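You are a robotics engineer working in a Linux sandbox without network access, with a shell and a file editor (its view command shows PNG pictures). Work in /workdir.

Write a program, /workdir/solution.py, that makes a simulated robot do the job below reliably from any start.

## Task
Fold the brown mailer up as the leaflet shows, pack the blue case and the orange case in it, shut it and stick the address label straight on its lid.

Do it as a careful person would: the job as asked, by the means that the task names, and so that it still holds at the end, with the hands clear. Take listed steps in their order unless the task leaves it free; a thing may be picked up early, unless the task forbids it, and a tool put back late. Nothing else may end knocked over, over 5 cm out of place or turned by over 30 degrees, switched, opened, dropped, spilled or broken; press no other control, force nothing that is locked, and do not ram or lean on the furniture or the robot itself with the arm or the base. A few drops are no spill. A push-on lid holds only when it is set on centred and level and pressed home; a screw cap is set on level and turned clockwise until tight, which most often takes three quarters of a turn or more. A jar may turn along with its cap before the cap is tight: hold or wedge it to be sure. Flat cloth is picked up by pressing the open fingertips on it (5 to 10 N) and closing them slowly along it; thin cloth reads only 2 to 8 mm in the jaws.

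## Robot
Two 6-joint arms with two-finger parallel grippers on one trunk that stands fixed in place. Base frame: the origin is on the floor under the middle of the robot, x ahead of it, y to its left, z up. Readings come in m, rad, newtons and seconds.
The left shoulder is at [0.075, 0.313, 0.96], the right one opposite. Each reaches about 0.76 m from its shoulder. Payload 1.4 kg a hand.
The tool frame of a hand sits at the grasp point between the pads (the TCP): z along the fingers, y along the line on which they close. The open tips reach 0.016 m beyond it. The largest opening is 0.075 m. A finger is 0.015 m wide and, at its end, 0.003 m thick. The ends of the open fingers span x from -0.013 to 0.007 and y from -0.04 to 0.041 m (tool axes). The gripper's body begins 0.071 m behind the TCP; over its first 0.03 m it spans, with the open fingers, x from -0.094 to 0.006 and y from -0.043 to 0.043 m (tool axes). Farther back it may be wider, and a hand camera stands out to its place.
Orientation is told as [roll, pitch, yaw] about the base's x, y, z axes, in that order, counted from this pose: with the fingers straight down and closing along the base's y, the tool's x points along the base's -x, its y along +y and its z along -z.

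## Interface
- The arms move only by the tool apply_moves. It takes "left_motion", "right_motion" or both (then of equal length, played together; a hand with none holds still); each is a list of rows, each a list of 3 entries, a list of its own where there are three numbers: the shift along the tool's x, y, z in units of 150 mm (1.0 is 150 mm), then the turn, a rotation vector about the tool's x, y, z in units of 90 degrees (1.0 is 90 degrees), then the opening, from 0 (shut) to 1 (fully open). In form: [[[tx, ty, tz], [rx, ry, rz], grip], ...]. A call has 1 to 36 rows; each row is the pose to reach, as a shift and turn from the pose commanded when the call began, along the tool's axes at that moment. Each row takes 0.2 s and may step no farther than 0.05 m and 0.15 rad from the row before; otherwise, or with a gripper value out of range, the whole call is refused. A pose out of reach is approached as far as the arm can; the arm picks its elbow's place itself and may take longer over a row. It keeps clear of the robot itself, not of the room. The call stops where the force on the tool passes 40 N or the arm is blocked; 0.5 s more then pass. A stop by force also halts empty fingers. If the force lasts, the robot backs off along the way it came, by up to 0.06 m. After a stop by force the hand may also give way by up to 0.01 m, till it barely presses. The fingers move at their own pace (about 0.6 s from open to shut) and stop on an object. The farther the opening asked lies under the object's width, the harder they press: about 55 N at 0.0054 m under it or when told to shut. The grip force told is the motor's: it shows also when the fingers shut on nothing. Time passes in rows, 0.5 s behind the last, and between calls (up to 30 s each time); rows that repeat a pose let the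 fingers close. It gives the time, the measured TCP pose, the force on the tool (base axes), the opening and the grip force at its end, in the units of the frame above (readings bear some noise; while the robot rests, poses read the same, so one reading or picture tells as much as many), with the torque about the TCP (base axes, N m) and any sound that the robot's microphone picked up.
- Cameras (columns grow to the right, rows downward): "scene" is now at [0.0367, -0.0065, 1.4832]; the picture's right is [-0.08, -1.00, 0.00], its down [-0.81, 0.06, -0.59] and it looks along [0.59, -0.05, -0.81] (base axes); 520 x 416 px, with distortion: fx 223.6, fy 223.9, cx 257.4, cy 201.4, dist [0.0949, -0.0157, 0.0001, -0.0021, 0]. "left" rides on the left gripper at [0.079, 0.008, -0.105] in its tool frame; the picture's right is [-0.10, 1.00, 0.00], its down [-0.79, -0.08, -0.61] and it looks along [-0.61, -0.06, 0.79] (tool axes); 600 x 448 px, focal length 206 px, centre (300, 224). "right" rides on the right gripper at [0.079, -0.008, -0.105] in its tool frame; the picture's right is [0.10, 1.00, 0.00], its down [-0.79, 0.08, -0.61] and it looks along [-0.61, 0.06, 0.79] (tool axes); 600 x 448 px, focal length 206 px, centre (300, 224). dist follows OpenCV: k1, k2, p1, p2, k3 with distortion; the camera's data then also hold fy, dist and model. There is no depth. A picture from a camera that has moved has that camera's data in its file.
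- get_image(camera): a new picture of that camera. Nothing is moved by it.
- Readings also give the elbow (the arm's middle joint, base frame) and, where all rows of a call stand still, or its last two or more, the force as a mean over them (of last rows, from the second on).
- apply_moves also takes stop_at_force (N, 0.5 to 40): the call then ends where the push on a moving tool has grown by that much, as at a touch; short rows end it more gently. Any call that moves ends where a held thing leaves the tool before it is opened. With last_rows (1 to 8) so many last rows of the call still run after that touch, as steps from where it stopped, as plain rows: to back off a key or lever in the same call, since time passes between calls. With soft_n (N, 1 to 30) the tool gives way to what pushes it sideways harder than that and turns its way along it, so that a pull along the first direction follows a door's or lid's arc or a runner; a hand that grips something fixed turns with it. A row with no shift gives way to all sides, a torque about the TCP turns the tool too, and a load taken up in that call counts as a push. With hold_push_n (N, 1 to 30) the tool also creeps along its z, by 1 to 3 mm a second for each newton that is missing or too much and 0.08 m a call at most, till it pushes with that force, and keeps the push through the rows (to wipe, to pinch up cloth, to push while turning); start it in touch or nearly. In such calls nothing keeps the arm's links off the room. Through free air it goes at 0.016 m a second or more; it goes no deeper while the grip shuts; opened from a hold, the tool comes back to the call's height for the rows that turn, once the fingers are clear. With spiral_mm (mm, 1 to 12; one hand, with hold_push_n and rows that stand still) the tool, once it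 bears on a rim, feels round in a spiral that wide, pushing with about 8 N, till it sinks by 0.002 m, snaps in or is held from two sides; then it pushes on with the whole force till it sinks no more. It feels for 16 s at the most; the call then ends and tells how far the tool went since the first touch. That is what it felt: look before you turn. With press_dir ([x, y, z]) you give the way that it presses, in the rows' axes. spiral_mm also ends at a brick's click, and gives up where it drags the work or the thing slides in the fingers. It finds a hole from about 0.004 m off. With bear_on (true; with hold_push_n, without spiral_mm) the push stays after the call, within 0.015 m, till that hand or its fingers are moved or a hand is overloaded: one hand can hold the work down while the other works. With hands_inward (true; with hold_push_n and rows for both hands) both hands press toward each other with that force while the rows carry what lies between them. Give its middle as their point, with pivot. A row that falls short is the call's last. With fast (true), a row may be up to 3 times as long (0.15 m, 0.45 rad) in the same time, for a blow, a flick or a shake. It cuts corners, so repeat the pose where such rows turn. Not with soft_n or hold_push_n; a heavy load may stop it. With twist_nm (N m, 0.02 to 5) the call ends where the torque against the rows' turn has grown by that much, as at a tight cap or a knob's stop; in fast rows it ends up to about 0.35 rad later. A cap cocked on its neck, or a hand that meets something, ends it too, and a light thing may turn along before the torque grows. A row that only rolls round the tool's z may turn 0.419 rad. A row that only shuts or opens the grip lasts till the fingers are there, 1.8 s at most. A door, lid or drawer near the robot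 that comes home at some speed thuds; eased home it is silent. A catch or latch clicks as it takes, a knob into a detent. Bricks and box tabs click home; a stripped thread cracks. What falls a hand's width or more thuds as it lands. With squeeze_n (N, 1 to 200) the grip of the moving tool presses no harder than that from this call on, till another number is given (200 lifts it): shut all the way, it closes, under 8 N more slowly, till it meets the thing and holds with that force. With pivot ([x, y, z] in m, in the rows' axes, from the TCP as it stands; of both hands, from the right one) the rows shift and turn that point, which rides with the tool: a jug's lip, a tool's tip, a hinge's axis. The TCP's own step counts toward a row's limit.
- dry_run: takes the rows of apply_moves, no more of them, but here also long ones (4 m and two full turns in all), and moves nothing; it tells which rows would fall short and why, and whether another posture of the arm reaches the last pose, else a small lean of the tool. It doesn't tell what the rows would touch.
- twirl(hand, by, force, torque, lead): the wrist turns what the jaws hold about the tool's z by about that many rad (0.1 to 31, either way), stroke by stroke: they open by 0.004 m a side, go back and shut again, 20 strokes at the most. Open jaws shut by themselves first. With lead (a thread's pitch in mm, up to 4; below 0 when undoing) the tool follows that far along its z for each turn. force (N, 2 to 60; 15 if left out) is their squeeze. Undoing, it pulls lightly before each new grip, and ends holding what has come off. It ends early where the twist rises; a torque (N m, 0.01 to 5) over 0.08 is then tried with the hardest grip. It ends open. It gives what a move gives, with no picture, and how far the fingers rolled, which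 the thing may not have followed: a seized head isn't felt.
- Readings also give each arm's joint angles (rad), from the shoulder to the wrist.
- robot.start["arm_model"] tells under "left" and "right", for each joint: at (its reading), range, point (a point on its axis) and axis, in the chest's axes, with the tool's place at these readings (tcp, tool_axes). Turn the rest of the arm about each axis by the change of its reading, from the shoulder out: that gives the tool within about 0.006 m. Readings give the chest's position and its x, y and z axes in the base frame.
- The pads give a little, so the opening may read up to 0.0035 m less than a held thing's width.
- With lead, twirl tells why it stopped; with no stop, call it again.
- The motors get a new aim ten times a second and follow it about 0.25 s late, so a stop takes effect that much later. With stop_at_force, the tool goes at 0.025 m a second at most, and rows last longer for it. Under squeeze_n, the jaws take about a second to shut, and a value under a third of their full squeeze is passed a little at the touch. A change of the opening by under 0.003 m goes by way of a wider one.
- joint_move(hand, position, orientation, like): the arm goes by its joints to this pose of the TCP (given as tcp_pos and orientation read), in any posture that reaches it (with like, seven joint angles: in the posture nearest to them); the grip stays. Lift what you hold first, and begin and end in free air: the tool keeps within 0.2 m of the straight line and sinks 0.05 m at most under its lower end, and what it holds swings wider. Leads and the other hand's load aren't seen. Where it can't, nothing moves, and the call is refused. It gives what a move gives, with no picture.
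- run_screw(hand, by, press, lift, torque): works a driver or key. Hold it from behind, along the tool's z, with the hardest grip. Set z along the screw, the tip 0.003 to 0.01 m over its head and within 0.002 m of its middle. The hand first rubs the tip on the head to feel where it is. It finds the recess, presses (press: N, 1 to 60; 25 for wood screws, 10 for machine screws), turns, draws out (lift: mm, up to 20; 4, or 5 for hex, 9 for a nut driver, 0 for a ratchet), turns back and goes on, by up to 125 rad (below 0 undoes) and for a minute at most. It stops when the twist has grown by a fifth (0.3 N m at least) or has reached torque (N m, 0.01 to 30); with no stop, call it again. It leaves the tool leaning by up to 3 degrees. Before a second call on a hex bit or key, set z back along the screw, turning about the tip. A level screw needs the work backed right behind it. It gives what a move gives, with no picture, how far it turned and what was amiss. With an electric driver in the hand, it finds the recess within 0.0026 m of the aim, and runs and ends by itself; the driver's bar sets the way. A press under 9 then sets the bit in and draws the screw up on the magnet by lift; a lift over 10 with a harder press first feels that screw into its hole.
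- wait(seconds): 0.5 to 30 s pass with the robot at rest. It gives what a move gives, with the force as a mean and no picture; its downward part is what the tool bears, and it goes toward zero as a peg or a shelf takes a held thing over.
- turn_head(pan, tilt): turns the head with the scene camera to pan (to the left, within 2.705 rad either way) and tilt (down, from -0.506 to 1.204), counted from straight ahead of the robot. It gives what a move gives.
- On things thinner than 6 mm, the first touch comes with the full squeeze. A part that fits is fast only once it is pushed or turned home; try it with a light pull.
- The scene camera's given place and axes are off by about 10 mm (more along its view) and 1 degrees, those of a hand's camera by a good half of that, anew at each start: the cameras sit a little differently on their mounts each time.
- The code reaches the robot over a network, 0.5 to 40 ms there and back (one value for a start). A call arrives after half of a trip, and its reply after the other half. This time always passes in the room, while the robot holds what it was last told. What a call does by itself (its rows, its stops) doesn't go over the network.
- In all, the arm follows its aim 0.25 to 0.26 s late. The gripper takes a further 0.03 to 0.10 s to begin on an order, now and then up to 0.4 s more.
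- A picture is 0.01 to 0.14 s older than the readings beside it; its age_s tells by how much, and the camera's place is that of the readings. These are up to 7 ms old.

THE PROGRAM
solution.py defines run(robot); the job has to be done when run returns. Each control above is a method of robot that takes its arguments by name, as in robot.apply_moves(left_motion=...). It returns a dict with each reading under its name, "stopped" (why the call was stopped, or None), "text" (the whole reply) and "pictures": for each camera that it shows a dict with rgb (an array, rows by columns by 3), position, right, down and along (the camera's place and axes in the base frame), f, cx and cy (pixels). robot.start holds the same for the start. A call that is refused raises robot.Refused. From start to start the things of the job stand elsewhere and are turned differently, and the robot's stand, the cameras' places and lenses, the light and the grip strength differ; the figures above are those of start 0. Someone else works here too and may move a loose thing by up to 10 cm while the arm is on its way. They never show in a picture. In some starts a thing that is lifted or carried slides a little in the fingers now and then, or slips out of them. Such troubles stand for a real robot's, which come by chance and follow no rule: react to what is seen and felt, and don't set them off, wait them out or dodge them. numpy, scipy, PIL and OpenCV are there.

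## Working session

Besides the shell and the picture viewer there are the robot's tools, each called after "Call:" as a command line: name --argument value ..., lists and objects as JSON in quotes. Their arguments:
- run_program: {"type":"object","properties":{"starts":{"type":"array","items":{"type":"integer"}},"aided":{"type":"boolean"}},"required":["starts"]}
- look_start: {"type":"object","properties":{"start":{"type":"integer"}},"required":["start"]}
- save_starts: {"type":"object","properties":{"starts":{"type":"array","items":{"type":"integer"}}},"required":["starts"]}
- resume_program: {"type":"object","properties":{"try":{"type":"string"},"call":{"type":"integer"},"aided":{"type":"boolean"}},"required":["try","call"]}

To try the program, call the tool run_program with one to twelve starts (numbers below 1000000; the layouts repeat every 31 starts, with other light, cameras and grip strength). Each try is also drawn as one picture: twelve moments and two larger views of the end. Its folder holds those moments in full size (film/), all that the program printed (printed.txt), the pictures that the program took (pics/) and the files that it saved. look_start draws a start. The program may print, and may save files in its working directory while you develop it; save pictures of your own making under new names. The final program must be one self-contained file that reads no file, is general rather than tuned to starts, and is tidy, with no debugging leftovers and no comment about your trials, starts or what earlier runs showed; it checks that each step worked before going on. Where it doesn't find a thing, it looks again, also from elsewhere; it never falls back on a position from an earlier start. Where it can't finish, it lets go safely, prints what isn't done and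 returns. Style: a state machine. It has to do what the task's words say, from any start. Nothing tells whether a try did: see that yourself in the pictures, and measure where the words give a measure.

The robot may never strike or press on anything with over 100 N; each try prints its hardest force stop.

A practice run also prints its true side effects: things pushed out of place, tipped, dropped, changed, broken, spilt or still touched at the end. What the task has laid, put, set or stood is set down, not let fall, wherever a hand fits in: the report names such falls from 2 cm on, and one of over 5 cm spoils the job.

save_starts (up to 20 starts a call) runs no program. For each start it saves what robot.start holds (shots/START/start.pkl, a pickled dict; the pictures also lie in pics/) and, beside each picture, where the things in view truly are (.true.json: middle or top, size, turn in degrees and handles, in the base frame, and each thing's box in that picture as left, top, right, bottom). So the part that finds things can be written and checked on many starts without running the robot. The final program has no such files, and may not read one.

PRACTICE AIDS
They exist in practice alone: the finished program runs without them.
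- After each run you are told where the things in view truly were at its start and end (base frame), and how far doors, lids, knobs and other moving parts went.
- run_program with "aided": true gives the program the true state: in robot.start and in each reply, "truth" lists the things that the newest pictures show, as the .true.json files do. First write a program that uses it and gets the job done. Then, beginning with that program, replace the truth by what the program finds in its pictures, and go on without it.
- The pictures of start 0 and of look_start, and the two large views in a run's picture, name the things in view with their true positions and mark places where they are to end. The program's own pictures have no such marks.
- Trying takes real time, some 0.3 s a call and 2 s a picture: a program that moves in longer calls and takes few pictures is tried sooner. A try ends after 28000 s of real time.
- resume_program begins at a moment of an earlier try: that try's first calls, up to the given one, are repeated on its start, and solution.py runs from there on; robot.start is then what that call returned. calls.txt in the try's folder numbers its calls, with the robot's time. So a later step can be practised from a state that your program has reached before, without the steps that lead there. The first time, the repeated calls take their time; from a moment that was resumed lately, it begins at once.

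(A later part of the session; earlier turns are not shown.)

```bash
cd /workdir && cat src/i_skills.py
```

```text
# ---------------------------------------------------------------- small skills that the steps share

class Moved(Trouble):
    """A thing isn't where it was a moment ago."""


def apart(a, b):
    """About how far the rim of a thing is from where it was."""
    return np.linalg.norm(a.middle - b.middle) + 0.1 * abs(wrap(a["yaw"] - b["yaw"], 360)) * DEG


class Skills(Layout):
    def fold(self, changes=None, **more):
        self.mailer = self.mailer.but(changes, **more)

    def measure(self, free=None, guesses=(), view=None):
        """Lay the mailer as it is believed to be onto a new picture, and keep the result if it fits.
        guesses holds, for each part that is in doubt, a list of the folds that it may have."""
        view = view or self.look()

        def fitted(m):
            for options in guesses:
                m = max((m.but(folds) for folds in options), key=view.filling)
            return Fit(m, [view], LOOSE | (free or {}))

        fit = fitted(self.mailer)
        if fit.share < 0.7:
            m = fit.thing
            rough, _ = search(view, m, view.evidence("card"), range(-40, 41, 5),
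                              (m["x"] - 0.13, m["x"] + 0.13), (m["y"] - 0.13, m["y"] + 0.13))
            fit = max(fit, fitted(rough), key=lambda fit: fit.count)
        dev_fit(self, fit, free, [view])  #DEV
        if fit.share < 0.55 or fit.count < 25:
            raise Trouble("the mailer doesn't look as it should")
        self.mailer = fit.thing
        return self.mailer

    def confirm(self, free=None):
        """Make sure that the mailer has stayed in its place while the hands came near."""
        before = self.mailer
        if apart(self.measure(free), before) > 0.012:
            raise Moved("the mailer has been moved")
        return self.mailer

    def best_axes(self, hand, scenes, touching, usual, tilts):
        """Axes for a closed hand whose tip is to follow some points: (mailer, point, way of the other hand) for each moment."""
        spaces = [self.space(hand, m, other) for m, _, other in scenes]

        def rooms(R):
            ways = [at_tip(point, R) for _, point, _ in scenes]
            for way, (m, _, _) in zip(ways, scenes):
                yield min(0.2 * self[hand].joint_margin(way), clearing(way, m, touching[0]) + 0.008)
            for space, way in zip(spaces, ways):
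                gaps = space.gaps(way)
                yield min(gap + 0.014 * (name in touching) for name, gap in gaps.items())
                yield 0.25 * min(gaps[name] for name in space.blocks)

        R, room = best_of([(0.003 * np.linalg.norm(R - usual), R) for _, R in leanings(tilts)], rooms, 0.012)
        note("axes", hand, touching[0], "room %.0f off %.0f" % (room * 1000, np.linalg.norm(rotvec(usual.T @ R)) / DEG))  #DEV
        if room < -0.004:
            raise Trouble("the %s hand has no room at the %s" % (hand, touching[0]))
        return R

    def press_on(self, way, hand, force):
        """Come down on a waypoint gently from just above it, and bear on it."""
        self.run(hand, way.but(EZ * 0.01), way.but(EZ * 0.004), way, way.but(push=-2 * EZ), way.but(push=-force * EZ), step=0.008, ramp=3)
        excess = np.linalg.norm(self[hand].force) - 26
        note("press", force, self[hand].force)  #DEV
        if excess > 0:
            self.run(hand, way.but(push=-max(force - excess, 0.6 * force) * EZ))

    def ease(self, hand):
        """Take the push off a hand; gives its waypoint."""
        way = self[hand].goal.but(push=(0, 0, 0))
        self.run(hand, way, ramp=5)
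        return way

    def lift_off(self, hand, height=0.03):
        self.run(hand, self.ease(hand).but(EZ * height))

    def let_go(self, hand, grip, distance):
        way = self.ease(hand)
        self.run(hand, way.but(grip=grip), rest=1, squeeze_n=200)
        self.run(hand, way.back(distance, grip))

    def shut(self, hand, squeeze=200, way=None, between=(1.2, 4)):
        """Close the jaws. Tells whether they hold something whose width is between two figures (mm)."""
        arm = self[hand]
        self.run(hand, (way or arm.goal).but(grip=0), rest=2, squeeze_n=squeeze)
        for _ in range(5):
            if arm.squeeze < 10:
                self.run(hand, arm.goal, rest=2)
        arm.holds, arm.taken_at, arm.load = arm.gap * (between[0] < arm.gap * 1000 < between[1]), arm.goal, None
        return arm.holds > 0

    def lag(self, hand):
        """How far the fingertips are from where they were sent."""
        return np.linalg.norm(self[hand].tip() - self[hand].goal.tip)

    def withdraw(self, hand):
        """Let go and draw a hand back from the work, whatever it was doing."""
        arm = self[hand]
        if not self.parked(hand):
            start = arm.now.but(grip=min(1.0, arm.gap / OPENING + 0.15 * (arm.gap > 0.001)))
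            space = self.space(hand, but=("mailer",))
            ends = [start.back(back).but(EZ * up) for back, up in ((0.06, 0), (0.04, 0.03), (0, 0.05), (0.02, 0.01))]
            end = max(ends, key=lambda way: min(space.gap(way), 0.005))
            arm.holds = 0.0
            self.move({hand: [arm.now.but(grip=arm.goal.grip), start, start, end]}, step=0.02, ramp=5, squeeze_n=200)
            self.park(hand)

    def clear_hands(self):
        """Lower what the left hand has lifted to where it was taken from, and draw both hands back."""
        arm = self["left"]
        if arm.holds and arm.goal.p[2] > arm.taken_at.p[2] + 0.015:
            self.withdraw("right")
            far = np.linalg.norm((arm.goal.p - arm.taken_at.p)[:2]) > 0.02
            high = arm.goal.but(EZ * far * max(0, TABLE + 0.085 - arm.goal.tip[2]), push=(0, 0, 0))
            over = arm.taken_at.but(EZ * (high.tip - arm.taken_at.tip))
            self.move({"left": [high, *self.space("left").line(high, over), arm.taken_at]}, step=0.02)
        for hand in sorted(HANDS, key=lambda hand: self[hand].holds):
            self.withdraw(hand)

    def follow(self, hand, steps, limit):
        """Lead a hand through (waypoint, panel axes) pairs, adding up to a limit the force that its lag shows to be missing.
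        Tells whether it kept up."""
        extra = np.zeros(3)
        for way, Q in steps:
            self.run(hand, way.but(push=way.push + Q @ extra), step=0.015)
            if self.lag(hand) > 0.021:
                return False
            extra += 0.7 * Q.T @ self[hand].stiffness(way) @ (way.tip - self[hand].tip())
            extra *= min(1, limit / np.linalg.norm(extra))
        return self.lag(hand) < 0.012

    def overbend(self, hand, panel, spot, top, force, usual, tilts, other_states=(), counter=None):
        """Push a small panel round its crease with the closed fingertips, far enough for it to stay upright.
        With counter, the other hand pushes back at the end."""
        m = self.mailer

        def on(angle, m=m):
            point, Q = m.but({panel: angle}).on(panel, *spot, -4.5)
            return point + EZ * 0.006 * (angle < -20), Q

        angles = (-30, 0, 35, 70, 105, 135, top)
        scenes = [(state.but({panel: max(a, 0)}), on(a, state)[0], None) for state in (m, *other_states) for a in angles]
        R = self.best_axes(hand, scenes, (panel, "lid") if "wing" in panel else (panel,), m.R @ usual, tilts)

        def way(angle, share=0.0):
            point, Q = on(angle)
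            return at_tip(point, R, push=Q[:, 2] * force * share)

        self.go(hand, way(-33))
        self.run(hand, way(-5), way(12, 0.8), way(30, 1), step=0.012)
        if not self.follow(hand, [(way(a, 1), on(a)[1]) for a in (60, 90, 120, 140, top, top)], limit=2):
            self.run(hand, self[hand].now.but(grip=0), way(20), way(20).back(0.03), step=0.015)
            raise Trouble("the %s is stuck" % panel)
        if counter:
            self.run_both({hand: way(top, 1.6), OTHER[hand]: counter})
        self.wait(2)
        dev_moved(self, {}, True)  #DEV
        if counter:
            self.run_both({hand: way(top, 0.8), OTHER[hand]: counter.but(push=-3 * EZ)})
        self.run(hand, way(130, 0.4), way(100), way(70), step=0.015)
        away = max((way(70).back(0.03), way(70).but(EZ * 0.03)), key=lambda way: min(self[hand].joint_margin(way), 0.05))
        self.run(hand, away, step=0.015)
        self.fold({panel: 90})

    def take_side(self):
        """Take hold of the finished left side with the left hand."""
        way = side_grip(self.mailer, "left", 0.45)
        self.go("left", way.back(0.075))
        self.confirm({"back": 3, "lid": 4, "flap": 8})
        way = side_grip(self.mailer, "left", 0.45)
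        self.run("left", way, step=0.02)
        if not self.shut("left", 50, between=(5, 16)):
            raise Trouble("the left hand didn't get hold of the side wall")

    def carry_box(self, to):
        """Set the box down elsewhere with the left hand, which holds its side."""
        start = side_grip(self.mailer, "left")
        self.fold(x=to["x"], y=to["y"], yaw=to["yaw"])
        end = side_grip(self.mailer, "left")
        self.run("left", start, start.but(EZ * 0.012), end.but(EZ * 0.012), end, end.but(push=-4 * EZ), ramp=5, step=0.02)

    # ------------------------------------------------------------ the cases

    def spot_case(self, name):
        """Find a case with the scene camera, and failing that with the left hand's from above the table."""
        case = self.find_case(name, self.look())
        if case is None:
            self.park()
            case = self.find_case(name, self.look())
        for x, y in ((0.35, 0.3), (0.45, 0.1)):
            if case is None:
                self.go("left", Way([x, y, 1.0], DOWN @ rot_y(-0.5), 1.0))
                case = self.find_case(name, self.look("left"))
        if case is None:
            raise Trouble("the %s case isn't to be seen" % name)
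        self.cases[name] = case

    def case_hold(self, name, case, leans=CASE_LEANS):
        """The end (as the case named from it) and lean at which the left hand best takes a case, and the room that it has."""
        options = [(1e-4 * abs(forward - PACKING_LEAN), (case.but(yaw=case["yaw"] + turn), forward))
                   for turn in (0, 180) for forward in leans]
        hold, room = best_of(options, lambda hold: [self.case_room(name, hold[0], self.mailer, hold[1])], 0.015)
        return *hold, room

    def check_case(self, name, case):
        """See from close by where a case lies exactly."""
        seen = self.find_case(name, self.look("left"), (case["x"] - 0.03, case["x"] + 0.03), (case["y"] - 0.03, case["y"] + 0.03))
        if seen is None:
            raise Moved("the %s case has been moved" % name)
        self.cases[name] = seen.but(yaw=case["yaw"] + wrap(seen["yaw"] - case["yaw"], 180))
        return self.cases[name]

    def pull_case(self, name):
        """Draw a case that is hard to take hold of to a better place, with both fingertips on its top."""
        case, space = self.cases[name], self.space("left", but=(name, "other arm"))
        home = np.degrees(np.arctan2(*(shoulder("left") - case.middle)[1::-1]))
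        things, rim = self.obstacles([name]).values(), rim_points(self.mailer, 0.01)

        def way(place, R, up=0.0, push=(0, 0, 0)):
            return at_tip(place.at(0, 0, 17) + EZ * up, rot_z((place["yaw"] - case["yaw"]) * DEG) @ R, 0.42, push=push)

        def gaps(option):
            R, place = option
            yield space.gap(way(case, R)) - 0.002
            yield space.gap(way(case, R, 0.04)) - 0.002
            yield space.gap(way(place, R)) - 0.002
            for step in (case.toward(place, t) for t in (0.4, 0.7, 1)):
                yield min(step.distance(rim).min(), *(thing.distance(rim_points(step) - EZ * 0.006).min() for thing in things)) + 0.004
            yield place["x"] - self.bench.edge - 0.035
            yield self.case_hold(name, place, CASE_LEANS[:3])[2] - 0.004

        axes = [(1e-4 * tilt, aim(lean(tilt, home + side), rot_z((home + side) * DEG)[:, 0])) for tilt in (25, 40, 55) for side in (0, -30, 30)]
        places = [(0.03 * far + 5e-5 * (abs(turn) + abs(side)), case.but(x=case["x"] + far * np.cos((home + side) * DEG), y=case["y"] + far * np.sin((home + side) * DEG), yaw=case["yaw"] + turn))
                  for far in (0.03, 0.06, 0.09, 0.13, 0.17) for side in (0, -35, 35, -70, 70) for turn in (0, -30, 30)]
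        (R, place), room = best_of([(a + b, (R, place)) for a, R in axes for b, place in places], gaps, 0.01)
        note("pull", name, case, place, "room %.0f" % (room * 1000))  #DEV
        if room < -0.004:
            raise Trouble("the %s case is out of reach" % name)
        self.go("left", way(case, R, 0.04))
        seen = self.check_case(name, case)
        if apart(seen, case) > 0.025:
            return
        case, place = seen, place.but(yaw=seen["yaw"] + place["yaw"] - case["yaw"])
        self.press_on(way(case, R), "left", 6)
        drag = 2.7 * unit(place.middle - case.middle) - 6 * EZ
        self.run("left", *[way(case.toward(place, t), R, push=drag) for t in np.linspace(0, 1, 6)], step=0.015, rest=1)
        self.run("left", way(place, R, push=-6 * EZ), way(place, R), way(place, R, 0.05))
        self.cases[name] = place
        self.cases[name] = self.find_case(name, self.look("left"), (place["x"] - 0.06, place["x"] + 0.06), (place["y"] - 0.06, place["y"] + 0.06)) or place

    def take_case(self, name, forward):
        """Close the left hand on a case; gives the case as it lay."""
        for _ in range(3):
            expected, _, room = self.case_hold(name, self.cases[name], [forward])
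            if room < -0.006:
                raise Trouble("the left hand has no room at the %s case" % name)
            self.go("left", case_grip(expected, 0.9, forward).but(EZ * 0.05))
            case = self.check_case(name, expected)
            if apart(case, expected) < 0.02:
                break
        else:
            raise Moved("the %s case doesn't lie still" % name)
        self.run("left", case_grip(case, 0.9, forward), step=0.015)
        if not self.shut("left", 50, between=(38, 48)):
            raise Moved("the left hand missed the %s case" % name)
        arm, inside = self["left"], [case.at(x, y, 8) for x in (-14, 14) for y in np.linspace(-31, 31, 5)]
        arm.load = (inside - arm.goal.p) @ arm.goal.R
        del self.cases[name]
        return case

    def move_case(self, name, balls, room):
        """Take a case out of some balls, if there is a place with more room than it has."""
        for _ in range(3):
            _, forward, reach = self.case_hold(name, self.cases[name])
            if reach > 0.004:
                break
            self.pull_case(name)
        place, better = self.parking_place(name, balls, forward)
        if better > room + 0.004:
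            case = self.take_case(name, forward)
            end = case_grip(place, 0, forward)
            self.run("left", case_grip(case, 0, forward).but(EZ * 0.035, push=EZ), step=0.025)
            self.go("left", end.but(EZ * 0.035, push=EZ), margin=0.015)
            self.run("left", end.but(EZ * 0.006), end.but(push=-1.5 * EZ), step=0.01, rest=1)
            self.run("left", end.but(grip=0.9), rest=1, squeeze_n=200)
            self.run("left", end.but(EZ * 0.05, 0.9))
            self.cases[name] = place

    def pack_case(self, name, x):
        """Lay a case into the open box, x from its middle."""
        case = self.take_case(name, PACKING_LEAN)
        self.run("left", case_grip(case, 0).but(EZ * 0.035, push=EZ), step=0.025)
        m = self.confirm({"back": 3, "lid": 3})

        def way(y, z, grip=0.0):
            return case_grip(Case(x=m.at(x, y, 0)[0], y=m.at(x, y, 0)[1], z=z / 1000, yaw=m["yaw"]), grip)

        self.go("left", way(-8, 82).but(push=EZ))
        self.run("left", way(6, 62), way(6, 40), way(4, 10), way(4, 3).but(push=-1.5 * EZ), step=0.012, rest=1)
        self.run("left", way(4, 3, 0.69), rest=1, squeeze_n=200)
        self.run("left", way(2, 30, 0.69), way(-8, 85, 0.69), step=0.02)

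    def case_in_box(self, name, view):
        """Where a case lies flat on the floor of the box, in the box's own millimetres; None if it doesn't."""
        m = self.mailer
        start = Case(x=m["x"], y=m["y"], z=CARD, yaw=m["yaw"])
        rough, filled = search(view, start, view.evidence(name), range(-30, 31, 10), (m["x"] - 0.07, m["x"] + 0.07),
                               (m["y"] - 0.07, m["y"] + 0.07), height=0.015, step=0.003)
        x, y, _ = m.own(rough.middle)
        note("in box", name, "filled %.2f at %.0f %.0f %.0f" % (filled, x, y, wrap(rough["yaw"] - m["yaw"], 180))); compare(self)  #DEV
        return x if filled > 0.06 and abs(x) < 60 and abs(y) < 28 else None

    # ------------------------------------------------------------ sliding the flat blank

    def slide_stroke(self, to, force=6):
        """Slide the blank to another place under one fingertip of each hand."""
        m = self.mailer
        spots = [(x * s, y) for s in (1, -1) for x, y in ((110, 0), (110, 30), (110, -30), (170, 0), (100, -75), (55, -75), (100, 75),
                                                          (50, 130), (50, 175), (95, 160), (40, 222), (55, 0))] + [(0, -70), (0, 222), (0, 150)]

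        def way(hand, spot, t, z=3, down=0, drag=0):
            here, ahead = (blank_between(m, to, k).at(*spot, z) for k in (t, t + 0.01))
            return at_tip(here, aim(lean(20, SIDE[hand] * 135), -EX), push=down * (drag * unit(ahead - here + 1e-9) - EZ))

        def room(hand, spot):
            space, ways = self.space(hand, but=("mailer", "other arm")), [way(hand, spot, t) for t in (0, 0.5, 1)]
            return min(min(space.gap(w, ["table"]), w.tip[0] - self.bench.edge - 0.005) for w in ways)

        def spread(pair):
            return min(0.28, *((way("left", pair[0], t).p - way("right", pair[1], t).p)[1] for t in (0, 0.5, 1)))

        def ease(hand, spot):
            return min(0.25, *(self[hand].joint_margin(way(hand, spot, t)) for t in (0, 0.5, 1)))

        usable = [{spot: ease(hand, spot) for spot in spots if room(hand, spot) > 0.012} for hand in HANDS]
        pair = max(((a, b) for a in usable[0] for b in usable[1]), default=None,
                   key=lambda pair: spread(pair) + 0.4 * (usable[0][pair[0]] + usable[1][pair[1]]))
        if pair is None or spread(pair) < 0.1:
            raise Trouble("the hands find no places on the blank to slide it by")
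        chosen = dict(zip(HANDS, pair))
        for hand in sorted(HANDS, key=lambda h: SIDE[h] * (self[h].goal.p - way(h, chosen[h], 0).p)[1]):
            self.go(hand, way(hand, chosen[hand], 0, 35))
        m = self.confirm()
        n = int(max(np.linalg.norm(way(h, chosen[h], 1).p - way(h, chosen[h], 0).p) for h in HANDS) / 0.014) + 2
        self.run_both({h: [way(h, s, 0, 18), way(h, s, 0, 8), way(h, s, 0), way(h, s, 0, down=force)] for h, s in chosen.items()}, step=0.012)
        self.run_both({h: [way(h, s, t, down=force, drag=0.62) for t in np.linspace(0, 1, n)] for h, s in chosen.items()}, rest=1)
        self.run_both({h: [way(h, s, 1, down=force), way(h, s, 1), way(h, s, 1, 40)] for h, s in chosen.items()}, ramp=3)
        self.mailer = to
        self.measure({"x": 0.01, "y": 0.01, "yaw": 5})
```

```bash
cd /workdir && grep -n "STATE" runs/119_start59/log.txt | tail -20; awk '/STATE pack/{f=1} f' runs/119_start59/log.txt | cut -c1-260 | tail -150
```

```text
161: 376 STATE fold_ears #177 at <x 423 y 57 yaw -78 plate 0 front 87 z 0 roll 0 pitch 0 back 74 lid -1> back 73 front 86 lbe -5 cpu 61
187: 412 STATE lift_side #201 at <x 423 y 57 yaw -78 plate 0 front 87 z 0 roll 0 pitch 0 back 78 lid -1> back 77 front 86 lbe 88 lfe 86 lo 5 cpu 64
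201: 442 STATE roll_side #216 at <x 424 y 55 yaw -78 plate 0 front 87 z 0 roll 0 pitch 0 back 85 lid -1> back 83 front 86 lbe 88 lfe 86 lo 50 cpu 64
211: 452 STATE seat_side #225 at <x 424 y 55 yaw -78 plate 0 front 87 z 0 roll 0 pitch 0 back 83 lid -1> back 84 front 86 lbe 90 lfe 89 li 70 lo 89 lt 92 cpu 65
220: 464 STATE swap_hands #231 at <x 424 y 55 yaw -78 plate 0 front 87 z 0 roll 0 pitch 0 back 83 lid -1> back 82 front 86 lbe 89 lfe 89 li 100 lo 90 lt 79 cpu 65
227: 477 STATE fold_ears #238 at <x 394 y 193 yaw -64 plate 0 front 83 z 0 roll 0 pitch 0 back 83 lid -0> back 82 front 83 lbe 90 lfe 90 li 101 lo 90 lt 79 cpu 65
252: 510 STATE lift_side #262 at <x 395 y 194 yaw -65 plate 0 front 83 z 0 roll 0 pitch 0 back 83 lid -0> back 82 front 82 lbe 90 lfe 90 li 101 lo 90 lt 79 rbe 87 rfe 89 cpu 67
259: 520 STATE roll_side #269 at <x 400 y 196 yaw -63 plate 0 front 83 z 0 roll 0 pitch 0 back 83 lid -0> back 82 front 82 lbe 90 lfe 90 li 101 lo 90 lt 79 rbe 87 rfe 89 ri 8 ro 38 rt 9 cpu 67
269: 530 STATE seat_side #278 at <x 400 y 196 yaw -63 plate 0 front 83 z 0 roll 0 pitch 0 back 83 lid -0> back 82 front 82 lbe 90 lfe 90 li 101 lo 90 lt 79 rbe 89 rfe 89 ri 78 ro 89 rt 85 cpu 67
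279: 542 STATE place_box #285 at <x 400 y 196 yaw -63 plate 0 front 83 z 0 roll 0 pitch 0 back 83 lid -0> back 82 front 82 lbe 90 lfe 90 li 101 lo 90 lt 79 rbe 89 rfe 89 ri 99 ro 90 rt 80 cpu 67
288: 573 STATE pack #293 at <x 455 y 10 yaw -64 plate 0 front 82 z 0 roll 0 pitch 0 back 83 lid -0> back 82 front 82 lbe 89 lfe 89 li 100 lo 90 lt 79 rbe 89 rfe 89 ri 99 ro 90 rt 80 cpu 83
323: 628 STATE fold_wings #325 at <x 451 y 9 yaw -66 plate 0 front 82 z 0 roll 0 pitch 0 back 82 lid 1> back 82 front 82 lbe 89 lfe 89 li 100 lo 90 lt 79 rbe 89 rfe 89 ri 99 ro 90 rt 80 cpu 87
420: 801 STATE review_box #431 at <x 476 y 15 yaw -68 plate 0 front 82 z 0 roll 0 pitch 0 back 83 lid 0 flap 8> back 86 flap 5 front 81 lbe 89 lfe 90 li 100 lo 90 lt 79 lw 98 rbe 89 rfe 89 ri 100 ro 90 rt 80 rw 101 cpu 93
422: 801 STATE fold_wings #432 at <x 483 y 14 yaw -70 plate 0 front 82 z 0 roll 0 pitch 0 back 86 lid 3 flap 2> back 86 flap 5 front 81 lbe 89 lfe 90 li 100 lo 90 lt 79 lw 98 rbe 89 rfe 89 ri 100 ro 90 rt 80 rw 101 cpu 93
471: 888 STATE bend_flap #486 at <x 498 y 11 yaw -72 plate 0 front 82 z 0 roll 0 pitch 0 back 87 lid 3 flap 6> back 88 flap 5 front 81 lbe 89 lfe 90 li 100 lo 90 lt 79 lw 98 rbe 89 rfe 89 ri 100 ro 90 rt 80 rw 100 cpu 97
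486: 916 STATE tuck_lid #503 at <x 500 y 12 yaw -72 plate 0 front 82 z 0 roll 0 pitch 0 back 83 lid -0 flap 49> back 82 flap 62 front 81 lbe 89 lfe 89 li 100 lo 90 lt 79 lw 98 rbe 89 rfe 89 ri 100 ro 90 rt 80 rw 100 cpu 97
501: 934 STATE review_box #517 at <x 500 y 12 yaw -72 plate 0 front 82 z 0 roll 0 pitch 0 back 86 lid 48 flap 80> back 91 flap 66 front 81 lbe 89 lfe 90 li 100 lo 90 lt 79 lw 98 lid 22 rbe 89 rfe 89 ri 100 ro 90 rt 80 rw 100 cpu 98
505: 941 STATE review_box #520 at <x 500 y 12 yaw -72 plate 0 front 82 z 0 roll 0 pitch 0 back 86 lid 48 flap 80> back 91 flap 62 front 81 lbe 89 lfe 90 li 100 lo 90 lt 79 lw 98 lid 9 rbe 89 rfe 89 ri 100 ro 90 rt 80 rw 100 cpu 98
508: 941 STATE review_box #521 at <x 500 y 12 yaw -72 plate 0 front 82 z 0 roll 0 pitch 0 back 86 lid 48 flap 80> back 91 flap 62 front 81 lbe 89 lfe 90 li 100 lo 90 lt 79 lw 98 lid 9 rbe 89 rfe 89 ri 100 ro 90 rt 80 rw 100 cpu 98
511: 941 STATE review_box #522 at <x 500 y 12 yaw -72 plate 0 front 82 z 0 roll 0 pitch 0 back 86 lid 48 flap 80> back 91 flap 62 front 81 lbe 89 lfe 90 li 100 lo 90 lt 79 lw 98 lid 9 rbe 89 rfe 89 ri 100 ro 90 rt 80 rw 100 cpu 99
 701   .overbend l(-112 11 125) lag(0 -1 0) g0.0  | m -6 1 -0 -1d
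 707   .ease r(26 44 164) lag(1 -1 0) g2.2  | m -6 1 1 -1d
 708   .let_go r(26 47 167) lag(1 1 4) g60.6 flap 5 lid 1 | m -6 1 -0 -1d
 709   .let_go r(74 27 209) lag(1 -1 -1) g60.6  | m -6 1 -0 -1d
 714   fit n389/0.92 m -6 -2 -0 0d back 85(84) lid 1(1) flap 5(5) lw 83(98) rw 101(101)
 714   fit n392/0.91 m -6 -2 -0 0d back 85(84) lid 1(1) flap 4(5) lw 83(98) rw 101(101)
 718   fit n369/0.92 m -6 -2 -0 0d back 85(84) lid 1(1) flap 4(5)
 720   .hold_flap r(25 58 164) lag(-0 -2 -1) g60.3  | m -6 -2 -0 0d
 721   .shut r(27 47 163) lag(2 2 -0) g25.5 lid 7 | m -6 -2 -0 0d
 722   .shut r(26 45 162) lag(1 -0 -1) g2.4 flap 15 lid 10 | m -6 -1 -0 1d
 723   .hold_flap r(26 45 161) lag(1 -1 -2) g2.0  | m -6 -1 -0 1d
 723   fit n354/0.93 m -6 -3 -0 1d back 85(84) lid 9(10) flap 15(15)
 723 axes left left wing room 9 off 39
 731   .overbend l(-101 26 109) lag(2 -13 -2) g0.0  | m -6 -3 -0 1d
 732   .follow l(-90 16 112) lag(3 -10 2) g0.0  | m -6 -3 -0 1d
 733   .follow l(-77 17 108) lag(1 -1 -1) g0.0  | m -6 -3 -0 1d
 734   .follow l(-61 21 108) lag(-0 2 -2) g0.0 lw 115 | m -6 -3 -0 1d
 735   .follow l(-53 25 108) lag(-1 -0 -1) g0.0 lw 137 | m -6 -3 -0 1d
 736   .follow l(-42 37 108) lag(-2 -6 -3) g0.0 lw 154 | m -2 2 -0 -1d
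 737   .follow l(-41 38 108) lag(-1 -4 -3) g0.0  | m -1 3 -0 -1d
 738   .overbend l(-42 42 108) lag(-2 -1 -4) g0.0 r(31 42 160) lag(6 -1 -3) g2.0 flap 12 lid 12 | m -1 4 -0 -2d
 740   .overbend  | m -2 5 -0 -2d
 741   .overbend l(-42 40 108) lag(-2 -3 -3) g0.0 r(31 45 161) lag(7 1 -2) g2.0  | m -2 5 -0 -2d
 743   .overbend l(-89 18 109) lag(-0 -4 -0) g0.0 lw 98 | m -2 5 -0 -2d
 744   .overbend l(-117 14 117) lag(0 -4 -0) g0.0  | m -2 5 -0 -2d
 751   .ease r(30 45 164) lag(5 1 1) g2.0  | m -2 6 1 -1d
 752   .let_go r(27 46 165) lag(2 2 2) g59.4 flap 5 lid 3 | m -2 6 -0 -1d
 753   .let_go r(74 24 211) lag(0 -2 0) g59.4  | m -2 6 -0 -1d
 757   fit n402/0.91 m -6 -3 -0 1d back 85(85) lid 1(1) flap 4(5) lw 84(98) rw 101(101)
 757   fit n402/0.91 m -6 -3 -0 1d back 86(85) lid 1(1) flap 1(5) lw 84(98) rw 101(101)
 762   fit n386/0.91 m -6 -3 -0 1d back 86(85) lid 1(1) flap -1(5)
 763   .hold_flap r(25 55 165) lag(0 -1 -1) g59.8  | m -6 -3 -0 1d
 764   .shut r(25 42 165) lag(-0 2 2) g25.4 lid 8 | m -6 -3 -0 1d
 766   .shut r(25 39 164) lag(-0 -0 1) g2.6 flap 14 lid 10 | m -6 -2 -0 1d
 766   .hold_flap r(25 39 163) lag(0 -0 0) g2.6  | m -6 -2 -0 1d
 766   fit n362/0.92 m -6 -3 -0 0d back 86(85) lid 10(10) flap 12(14)
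 766 axes left left wing room 8 off 39
 774   .go l(-95 66 118) lag(0 -3 -3) g0.0 back 86 | m -6 -3 -0 0d
 775   .overbend l(-99 22 107) lag(3 -14 -3) g0.0  | m -6 -3 -0 0d
 776   .follow l(-90 11 109) lag(3 -11 -0) g0.0  | m -6 -3 -0 0d
 777   .follow l(-77 13 110) lag(1 -2 2) g0.0  | m -6 -3 -0 0d
 778   .follow l(-61 18 108) lag(-0 2 -1) g0.0 lw 113 | m -6 -3 -0 0d
 779   .follow l(-53 22 108) lag(-2 0 -1) g0.0 lw 134 | m -6 -3 -0 0d
 780   .follow l(-43 36 106) lag(-2 -4 -5) g0.0 lw 156 | m -3 2 -0 -2d
 780   .follow l(-42 37 106) lag(-2 -3 -5) g0.0  | m -3 2 -0 -2d
 781   .overbend l(-44 40 106) lag(-4 -0 -5) g0.0 r(29 37 162) lag(4 -2 -1) g2.6 flap 12 lid 13 | m -2 3 1 -2d
 784   .overbend  | m -2 3 1 -2d
 785   .overbend l(-43 38 106) lag(-3 -2 -5) g0.0 r(30 40 163) lag(5 2 0) g2.6  | m -2 3 -0 -2d
 786   .overbend l(-90 16 109) lag(-1 -3 0) g0.0 lw 98 | m -2 3 -0 -2d
 788   .overbend l(-118 12 116) lag(-0 -3 -1) g0.0  | m -2 3 -0 -2d
 794   .ease r(29 40 165) lag(4 1 2) g2.6  | m -3 2 -0 -1d
 796   .let_go r(28 40 165) lag(3 2 2) g59.9 flap 5 lid 2 | m -3 2 -0 -1d
 797   .let_go r(74 20 213) lag(1 -1 2) g59.9  | m -3 2 -0 -2d
 801 TROUBLE Trouble("the lid's wings don't stay folded") [('fold_wings', 2363)] back 86 flap 5 front 81 lbe 89 lfe 90 li 100 lo 90 lt 79 lw 98 rbe 89 rfe 89 ri 100 ro 90 rt 80 rw 101
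 801 STATE review_box #431 at <x 476 y 15 yaw -68 plate 0 front 82 z 0 roll 0 pitch 0 back 83 lid 0 flap 8> back 86 flap 5 front 81 lbe 89 lfe 90 li 100 lo 90 lt 79 lw 98 rbe 89 rfe 89 ri 100 ro 90 rt 80 rw 101 cpu 93
 801   fit n400/0.92 m -6 -4 -0 -0d back 86(86) lid 3(1) flap 2(5)
 801 STATE fold_wings #432 at <x 483 y 14 yaw -70 plate 0 front 82 z 0 roll 0 pitch 0 back 86 lid 3 flap 2> back 86 flap 5 front 81 lbe 89 lfe 90 li 100 lo 90 lt 79 lw 98 rbe 89 rfe 89 ri 100 ro 90 rt 80 rw 101 cpu 93
 801   fit n397/0.91 m -6 -4 -0 -0d back 86(86) lid 3(1) flap 1(5) lw 84(98) rw 101(101)
 801   fit n402/0.92 m -6 -4 -0 -0d back 86(86) lid 3(1) flap 1(5) lw 84(98) rw 101(101)
 806   fit n375/0.89 m -6 -4 -0 -0d back 86(86) lid 3(1) flap -0(5)
 808   .hold_flap r(26 51 165) lag(1 -1 -1) g59.8  | m -6 -4 -0 -0d
 810   .shut r(27 39 164) lag(2 1 1) g2.6 flap 14 lid 9 | m -6 -3 1 -0d
 811   .hold_flap r(26 38 162) lag(1 0 -1) g2.2  | m -6 -3 -0 -0d
 811   fit n359/0.87 m -6 -4 -0 -0d back 86(86) lid 10(10) flap 11(14)
 811 axes left left wing room 9 off 38
 819   .overbend l(-99 20 108) lag(4 -16 -2) g0.0  | m -7 -3 -0 -0d
 820   .follow l(-89 10 109) lag(4 -11 0) g0.0  | m -7 -3 -0 -0d
 821   .follow l(-79 12 109) lag(-1 -3 1) g0.0  | m -7 -3 -0 -0d
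 822   .follow l(-63 18 108) lag(-2 3 -0) g0.0 lw 112 | m -7 -3 -0 -0d
 822   .follow l(-53 24 108) lag(-1 3 -1) g0.0 lw 139 | m -7 -3 -0 -0d
 823   .follow l(-43 38 105) lag(-3 -1 -5) g0.0 lw 158 | m -2 3 -0 -1d
 824   .follow l(-43 38 106) lag(-2 -1 -5) g0.0  | m -2 3 -0 -2d
 825   .overbend l(-44 41 106) lag(-3 2 -5) g0.0 r(31 36 160) lag(6 -1 -3) g2.4 flap 11 lid 12 | m -2 3 1 -2d
 828   .overbend  | m -2 3 -0 -2d
 828   .overbend l(-42 38 106) lag(-1 -1 -5) g0.0 r(31 39 162) lag(6 2 -1) g2.4  | m -2 4 -0 -2d
 830   .overbend l(-89 16 107) lag(-0 -2 -1) g0.0 lw 98 | m -2 4 -0 -2d
 831   .overbend l(-116 11 116) lag(1 -2 -0) g0.0  | m -2 4 -0 -2d
 838   .ease r(29 39 164) lag(4 2 1) g2.0  | m -2 3 1 -1d
 839   .let_go r(27 40 165) lag(2 3 2) g59.5 flap 5 lid 2 | m -2 3 -0 -1d
 840   .let_go r(76 20 210) lag(3 -0 0) g59.5  | m -2 3 -0 -1d
 845   fit n404/0.86 m -6 -3 -0 0d back 86(87) lid 3(1) flap 5(5) lw 84(98) rw 101(101)
 845   fit n407/0.86 m -6 -3 -0 -0d back 87(87) lid 3(1) flap 2(5) lw 84(98) rw 101(101)
 849   fit n380/0.85 m -6 -3 -0 -0d back 87(87) lid 3(1) flap 0(5)
 851   .hold_flap r(24 48 165) lag(-1 -1 -1) g60.5  | m -6 -3 -0 -0d
 852   .shut r(25 39 163) lag(-0 3 -0) g11.8 lid 9 | m -6 -3 1 -0d
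 854   .shut r(24 38 162) lag(-1 1 -0) g1.7 flap 14 | m -5 -2 -0 -0d
 854   .hold_flap r(24 36 161) lag(-1 -0 -2) g1.7  | m -5 -2 -0 -0d
 854   fit n355/0.87 m -6 -3 -0 0d back 87(87) lid 11(10) flap 12(13)
 854 axes left left wing room 8 off 38
 862   .overbend l(-98 19 109) lag(4 -15 -1) g0.1  | m -6 -3 -0 0d
 863   .follow l(-88 10 108) lag(5 -10 -0) g0.1  | m -6 -3 -0 0d
 864   .follow l(-77 11 109) lag(1 -3 2) g0.1  | m -6 -3 -0 0d
 865   .follow l(-62 14 106) lag(-1 -0 -2) g0.1 lw 112 | m -6 -3 -0 0d
 866   .follow l(-52 20 106) lag(-1 -1 -2) g0.1 lw 136 | m -6 -3 -0 0d
 867   .follow l(-41 32 105) lag(-1 -6 -6) g0.1 lw 158 | m -3 1 -0 -1d
 868   .follow l(-41 35 105) lag(-1 -3 -5) g0.1  | m -3 2 -0 -1d
 869   .overbend l(-42 36 105) lag(-2 -2 -6) g0.1 r(27 34 160) lag(3 -1 -2) g1.7 flap 10 lid 12 | m -3 2 1 -2d
 871   .overbend  | m -3 2 -0 -2d
 872   .overbend l(-42 35 105) lag(-2 -3 -5) g0.1 r(29 37 160) lag(4 2 -2) g1.7  | m -2 3 -0 -1d
 874   .overbend l(-88 14 107) lag(0 -3 -0) g0.1 lw 98 | m -2 3 -0 -1d
 875   .overbend l(-117 8 116) lag(-0 -4 0) g0.1  | m -2 3 -0 -1d
 882   .ease r(27 37 163) lag(3 2 -0) g1.7  | m -3 2 1 -1d
 883   .let_go r(27 39 165) lag(2 4 3) g60.2 back 88 flap 5 lid 1 | m -3 2 -0 -1d
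 884   .let_go r(73 17 210) lag(-1 -1 -0) g60.2  | m -3 2 -0 -1d
 888   fit n398/0.87 m -6 -3 -0 0d back 87(88) lid 3(1) flap 6(5) lw 85(98) rw 101(100)
 888 STATE bend_flap #486 at <x 498 y 11 yaw -72 plate 0 front 82 z 0 roll 0 pitch 0 back 87 lid 3 flap 6> back 88 flap 5 front 81 lbe 89 lfe 90 li 100 lo 90 lt 79 lw 98 rbe 89 rfe 89 ri 100 ro 90 rt 80 rw 100 cpu 97
 893   fit n357/0.85 m -6 -3 -0 -0d back 87(88) lid 3(1) flap 4(5)
 895   .hold_flap r(-7 50 167) lag(-1 -0 1) g60.2  | m -6 -3 -0 -0d
 896   .shut r(-7 41 165) lag(-1 2 2) g19.2 lid 6 | m -6 -3 -0 -0d
 897   .shut r(-7 37 165) lag(-1 -2 2) g2.1 flap 14 | m -6 -2 -0 -0d
 898   .hold_flap r(-7 36 163) lag(-1 -3 -0) g2.1  | m -6 -2 -0 -0d
 899   .bend_flap r(-5 67 160) lag(1 -6 1) g2.1 back 82 flap 44 lid -2 | m -6 -2 1 -0d
 901   .bend_flap r(-5 83 151) lag(1 -2 1) g2.1 flap 73 | m -5 -1 7 1d t8
 902   .bend_flap r(-7 89 145) lag(-1 -1 -0) g2.1 flap 94 | m -5 -0 10 1d t11
 903   .bend_flap r(-7 91 141) lag(-1 -1 1) g2.1 flap 110 | m -5 -0 10 1d t12
 908   .bend_flap r(-6 58 160) lag(-0 -0 2) g2.1 flap 63 lid 1 | m -5 -1 -0 1d
 909   .ease r(-7 58 160) lag(-1 -0 1) g2.1  | m -5 -1 -0 1d
 911   .let_go r(-7 57 159) lag(-1 -1 1) g60.1  | m -5 -1 -0 1d
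 912   .let_go r(43 18 186) lag(1 1 -1) g60.1  | m -5 -1 -0 1d
 916   fit n436/0.85 m -6 -4 -0 1d back 83(82) lid -0(1) flap 49(62)
 916 STATE tuck_lid #503 at <x 500 y 12 yaw -72 plate 0 front 82 z 0 roll 0 pitch 0 back 83 lid -0 flap 49> back 82 flap 62 front 81 lbe 89 lfe 89 li 100 lo 90 lt 79 lw 98 rbe 89 rfe 89 ri 100 ro 90 rt 80 rw 100 cpu 97
 921   fit n411/0.86 m -6 -4 -0 1d back 82(82) lid 0(1) flap 49(62)
 922   .fork_flap l(-17 74 167) lag(-5 -7 -16) g72.5  | m -6 -4 -0 1d
 923   .fork_flap l(-8 63 173) lag(4 -0 2) g72.5 flap 81 lid 4 | m -6 -4 -0 1d
 925   .fork_flap l(-21 44 128) lag(-9 -8 -23) g67.2 flap 62 lid 1 | m -6 -4 -0 1d
 926   .fork_flap l(-19 43 125) lag(-7 -0 -16) g48.6  | m -6 -4 -0 1d
 927    >> stopped in row 4 (left hand): the held thing left the tool; the commanded pose is now the measured one
 928   .fork_flap l(-19 36 128) lag(-7 -1 -13) g30.5 flap 42 | m -4 -16 1 3d t1
 929   .tuck_lid l(-17 13 125) lag(-5 -5 -8) g30.4 flap 46 lid 5 | m -1 -40 -0 2d
 930   .tuck_lid l(-17 6 123) lag(-5 3 -2) g30.5 flap 49 lid 9 | m -1 -40 -0 2d
 931   .tuck_lid l(-17 -4 113) lag(-5 5 -2) g30.6 back 89 | m -1 -40 -0 2d
 932   .tuck_lid l(-16 -7 112) lag(-4 10 7) g30.6 back 91 flap 56 | m -1 -40 -0 2d
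 933   .tuck_lid l(-15 -8 111) lag(-3 15 17) g31.1 flap 62 lid 14 | m -1 -40 -0 2d
 934   .tuck_lid l(-11 -15 108) lag(1 14 26) g32.0 flap 66 lid 22 | m 3 -40 -0 2d
 934 TROUBLE Trouble('the lid catches on the box') [('tuck_lid', 2416)] back 91 flap 66 front 81 lbe 89 lfe 90 li 100 lo 90 lt 79 lw 98 lid 22 rbe 89 rfe 89 ri 100 ro 90 rt 80 rw 100
 934 STATE review_box #517 at <x 500 y 12 yaw -72 plate 0 front 82 z 0 roll 0 pitch 0 back 86 lid 48 flap 80> back 91 flap 66 front 81 lbe 89 lfe 90 li 100 lo 90 lt 79 lw 98 lid 22 rbe 89 rfe 89 ri 100 ro 90 rt 80 rw 100 cpu 98
 936   .withdraw l(-42 -52 145) lag(4 -1 4) g43.6 flap 62 lid 9 | m -1 -47 -0 6d
 941   fit n250/0.54 m -7 -56 -0 0d back 85(91) lid 40(9) flap 74(62)
 941 TROUBLE Trouble("the mailer doesn't look as it should") [('review_box', 2494), ('measure', 1563)] back 91 flap 62 front 81 lbe 89 lfe 90 li 100 lo 90 lt 79 lw 98 lid 9 rbe 89 rfe 89 ri 100 ro 90 rt 80 rw 100
 941 STATE review_box #520 at <x 500 y 12 yaw -72 plate 0 front 82 z 0 roll 0 pitch 0 back 86 lid 48 flap 80> back 91 flap 62 front 81 lbe 89 lfe 90 li 100 lo 90 lt 79 lw 98 lid 9 rbe 89 rfe 89 ri 100 ro 90 rt 80 rw 100 cpu 98
 941   fit n255/0.54 m -7 -55 -0 -0d back 85(91) lid 41(9) flap 69(62)
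 941 TROUBLE Trouble("the mailer doesn't look as it should") [('review_box', 2494), ('measure', 1563)] back 91 flap 62 front 81 lbe 89 lfe 90 li 100 lo 90 lt 79 lw 98 lid 9 rbe 89 rfe 89 ri 100 ro 90 rt 80 rw 100
 941 STATE review_box #521 at <x 500 y 12 yaw -72 plate 0 front 82 z 0 roll 0 pitch 0 back 86 lid 48 flap 80> back 91 flap 62 front 81 lbe 89 lfe 90 li 100 lo 90 lt 79 lw 98 lid 9 rbe 89 rfe 89 ri 100 ro 90 rt 80 rw 100 cpu 98
 941   fit n250/0.54 m -7 -55 -0 0d back 85(91) lid 41(9) flap 74(62)
 941 TROUBLE Trouble("the mailer doesn't look as it should") [('review_box', 2494), ('measure', 1563)] back 91 flap 62 front 81 lbe 89 lfe 90 li 100 lo 90 lt 79 lw 98 lid 9 rbe 89 rfe 89 ri 100 ro 90 rt 80 rw 100
 941 STATE review_box #522 at <x 500 y 12 yaw -72 plate 0 front 82 z 0 roll 0 pitch 0 back 86 lid 48 flap 80> back 91 flap 62 front 81 lbe 89 lfe 90 li 100 lo 90 lt 79 lw 98 lid 9 rbe 89 rfe 89 ri 100 ro 90 rt 80 rw 100 cpu 99
 941   fit n258/0.54 m -7 -55 -0 -0d back 84(91) lid 42(9) flap 69(62)
 941 TROUBLE Trouble("the mailer doesn't look as it should") [('review_box', 2494), ('measure', 1563)] back 91 flap 62 front 81 lbe 89 lfe 90 li 100 lo 90 lt 79 lw 98 lid 9 rbe 89 rfe 89 ri 100 ro 90 rt 80 rw 100
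 941 GAVE UP
 941 DONE back 91 flap 62 front 81 lbe 89 lfe 90 li 100 lo 90 lt 79 lw 98 lid 9 rbe 89 rfe 89 ri 100 ro 90 rt 80 rw 100
```

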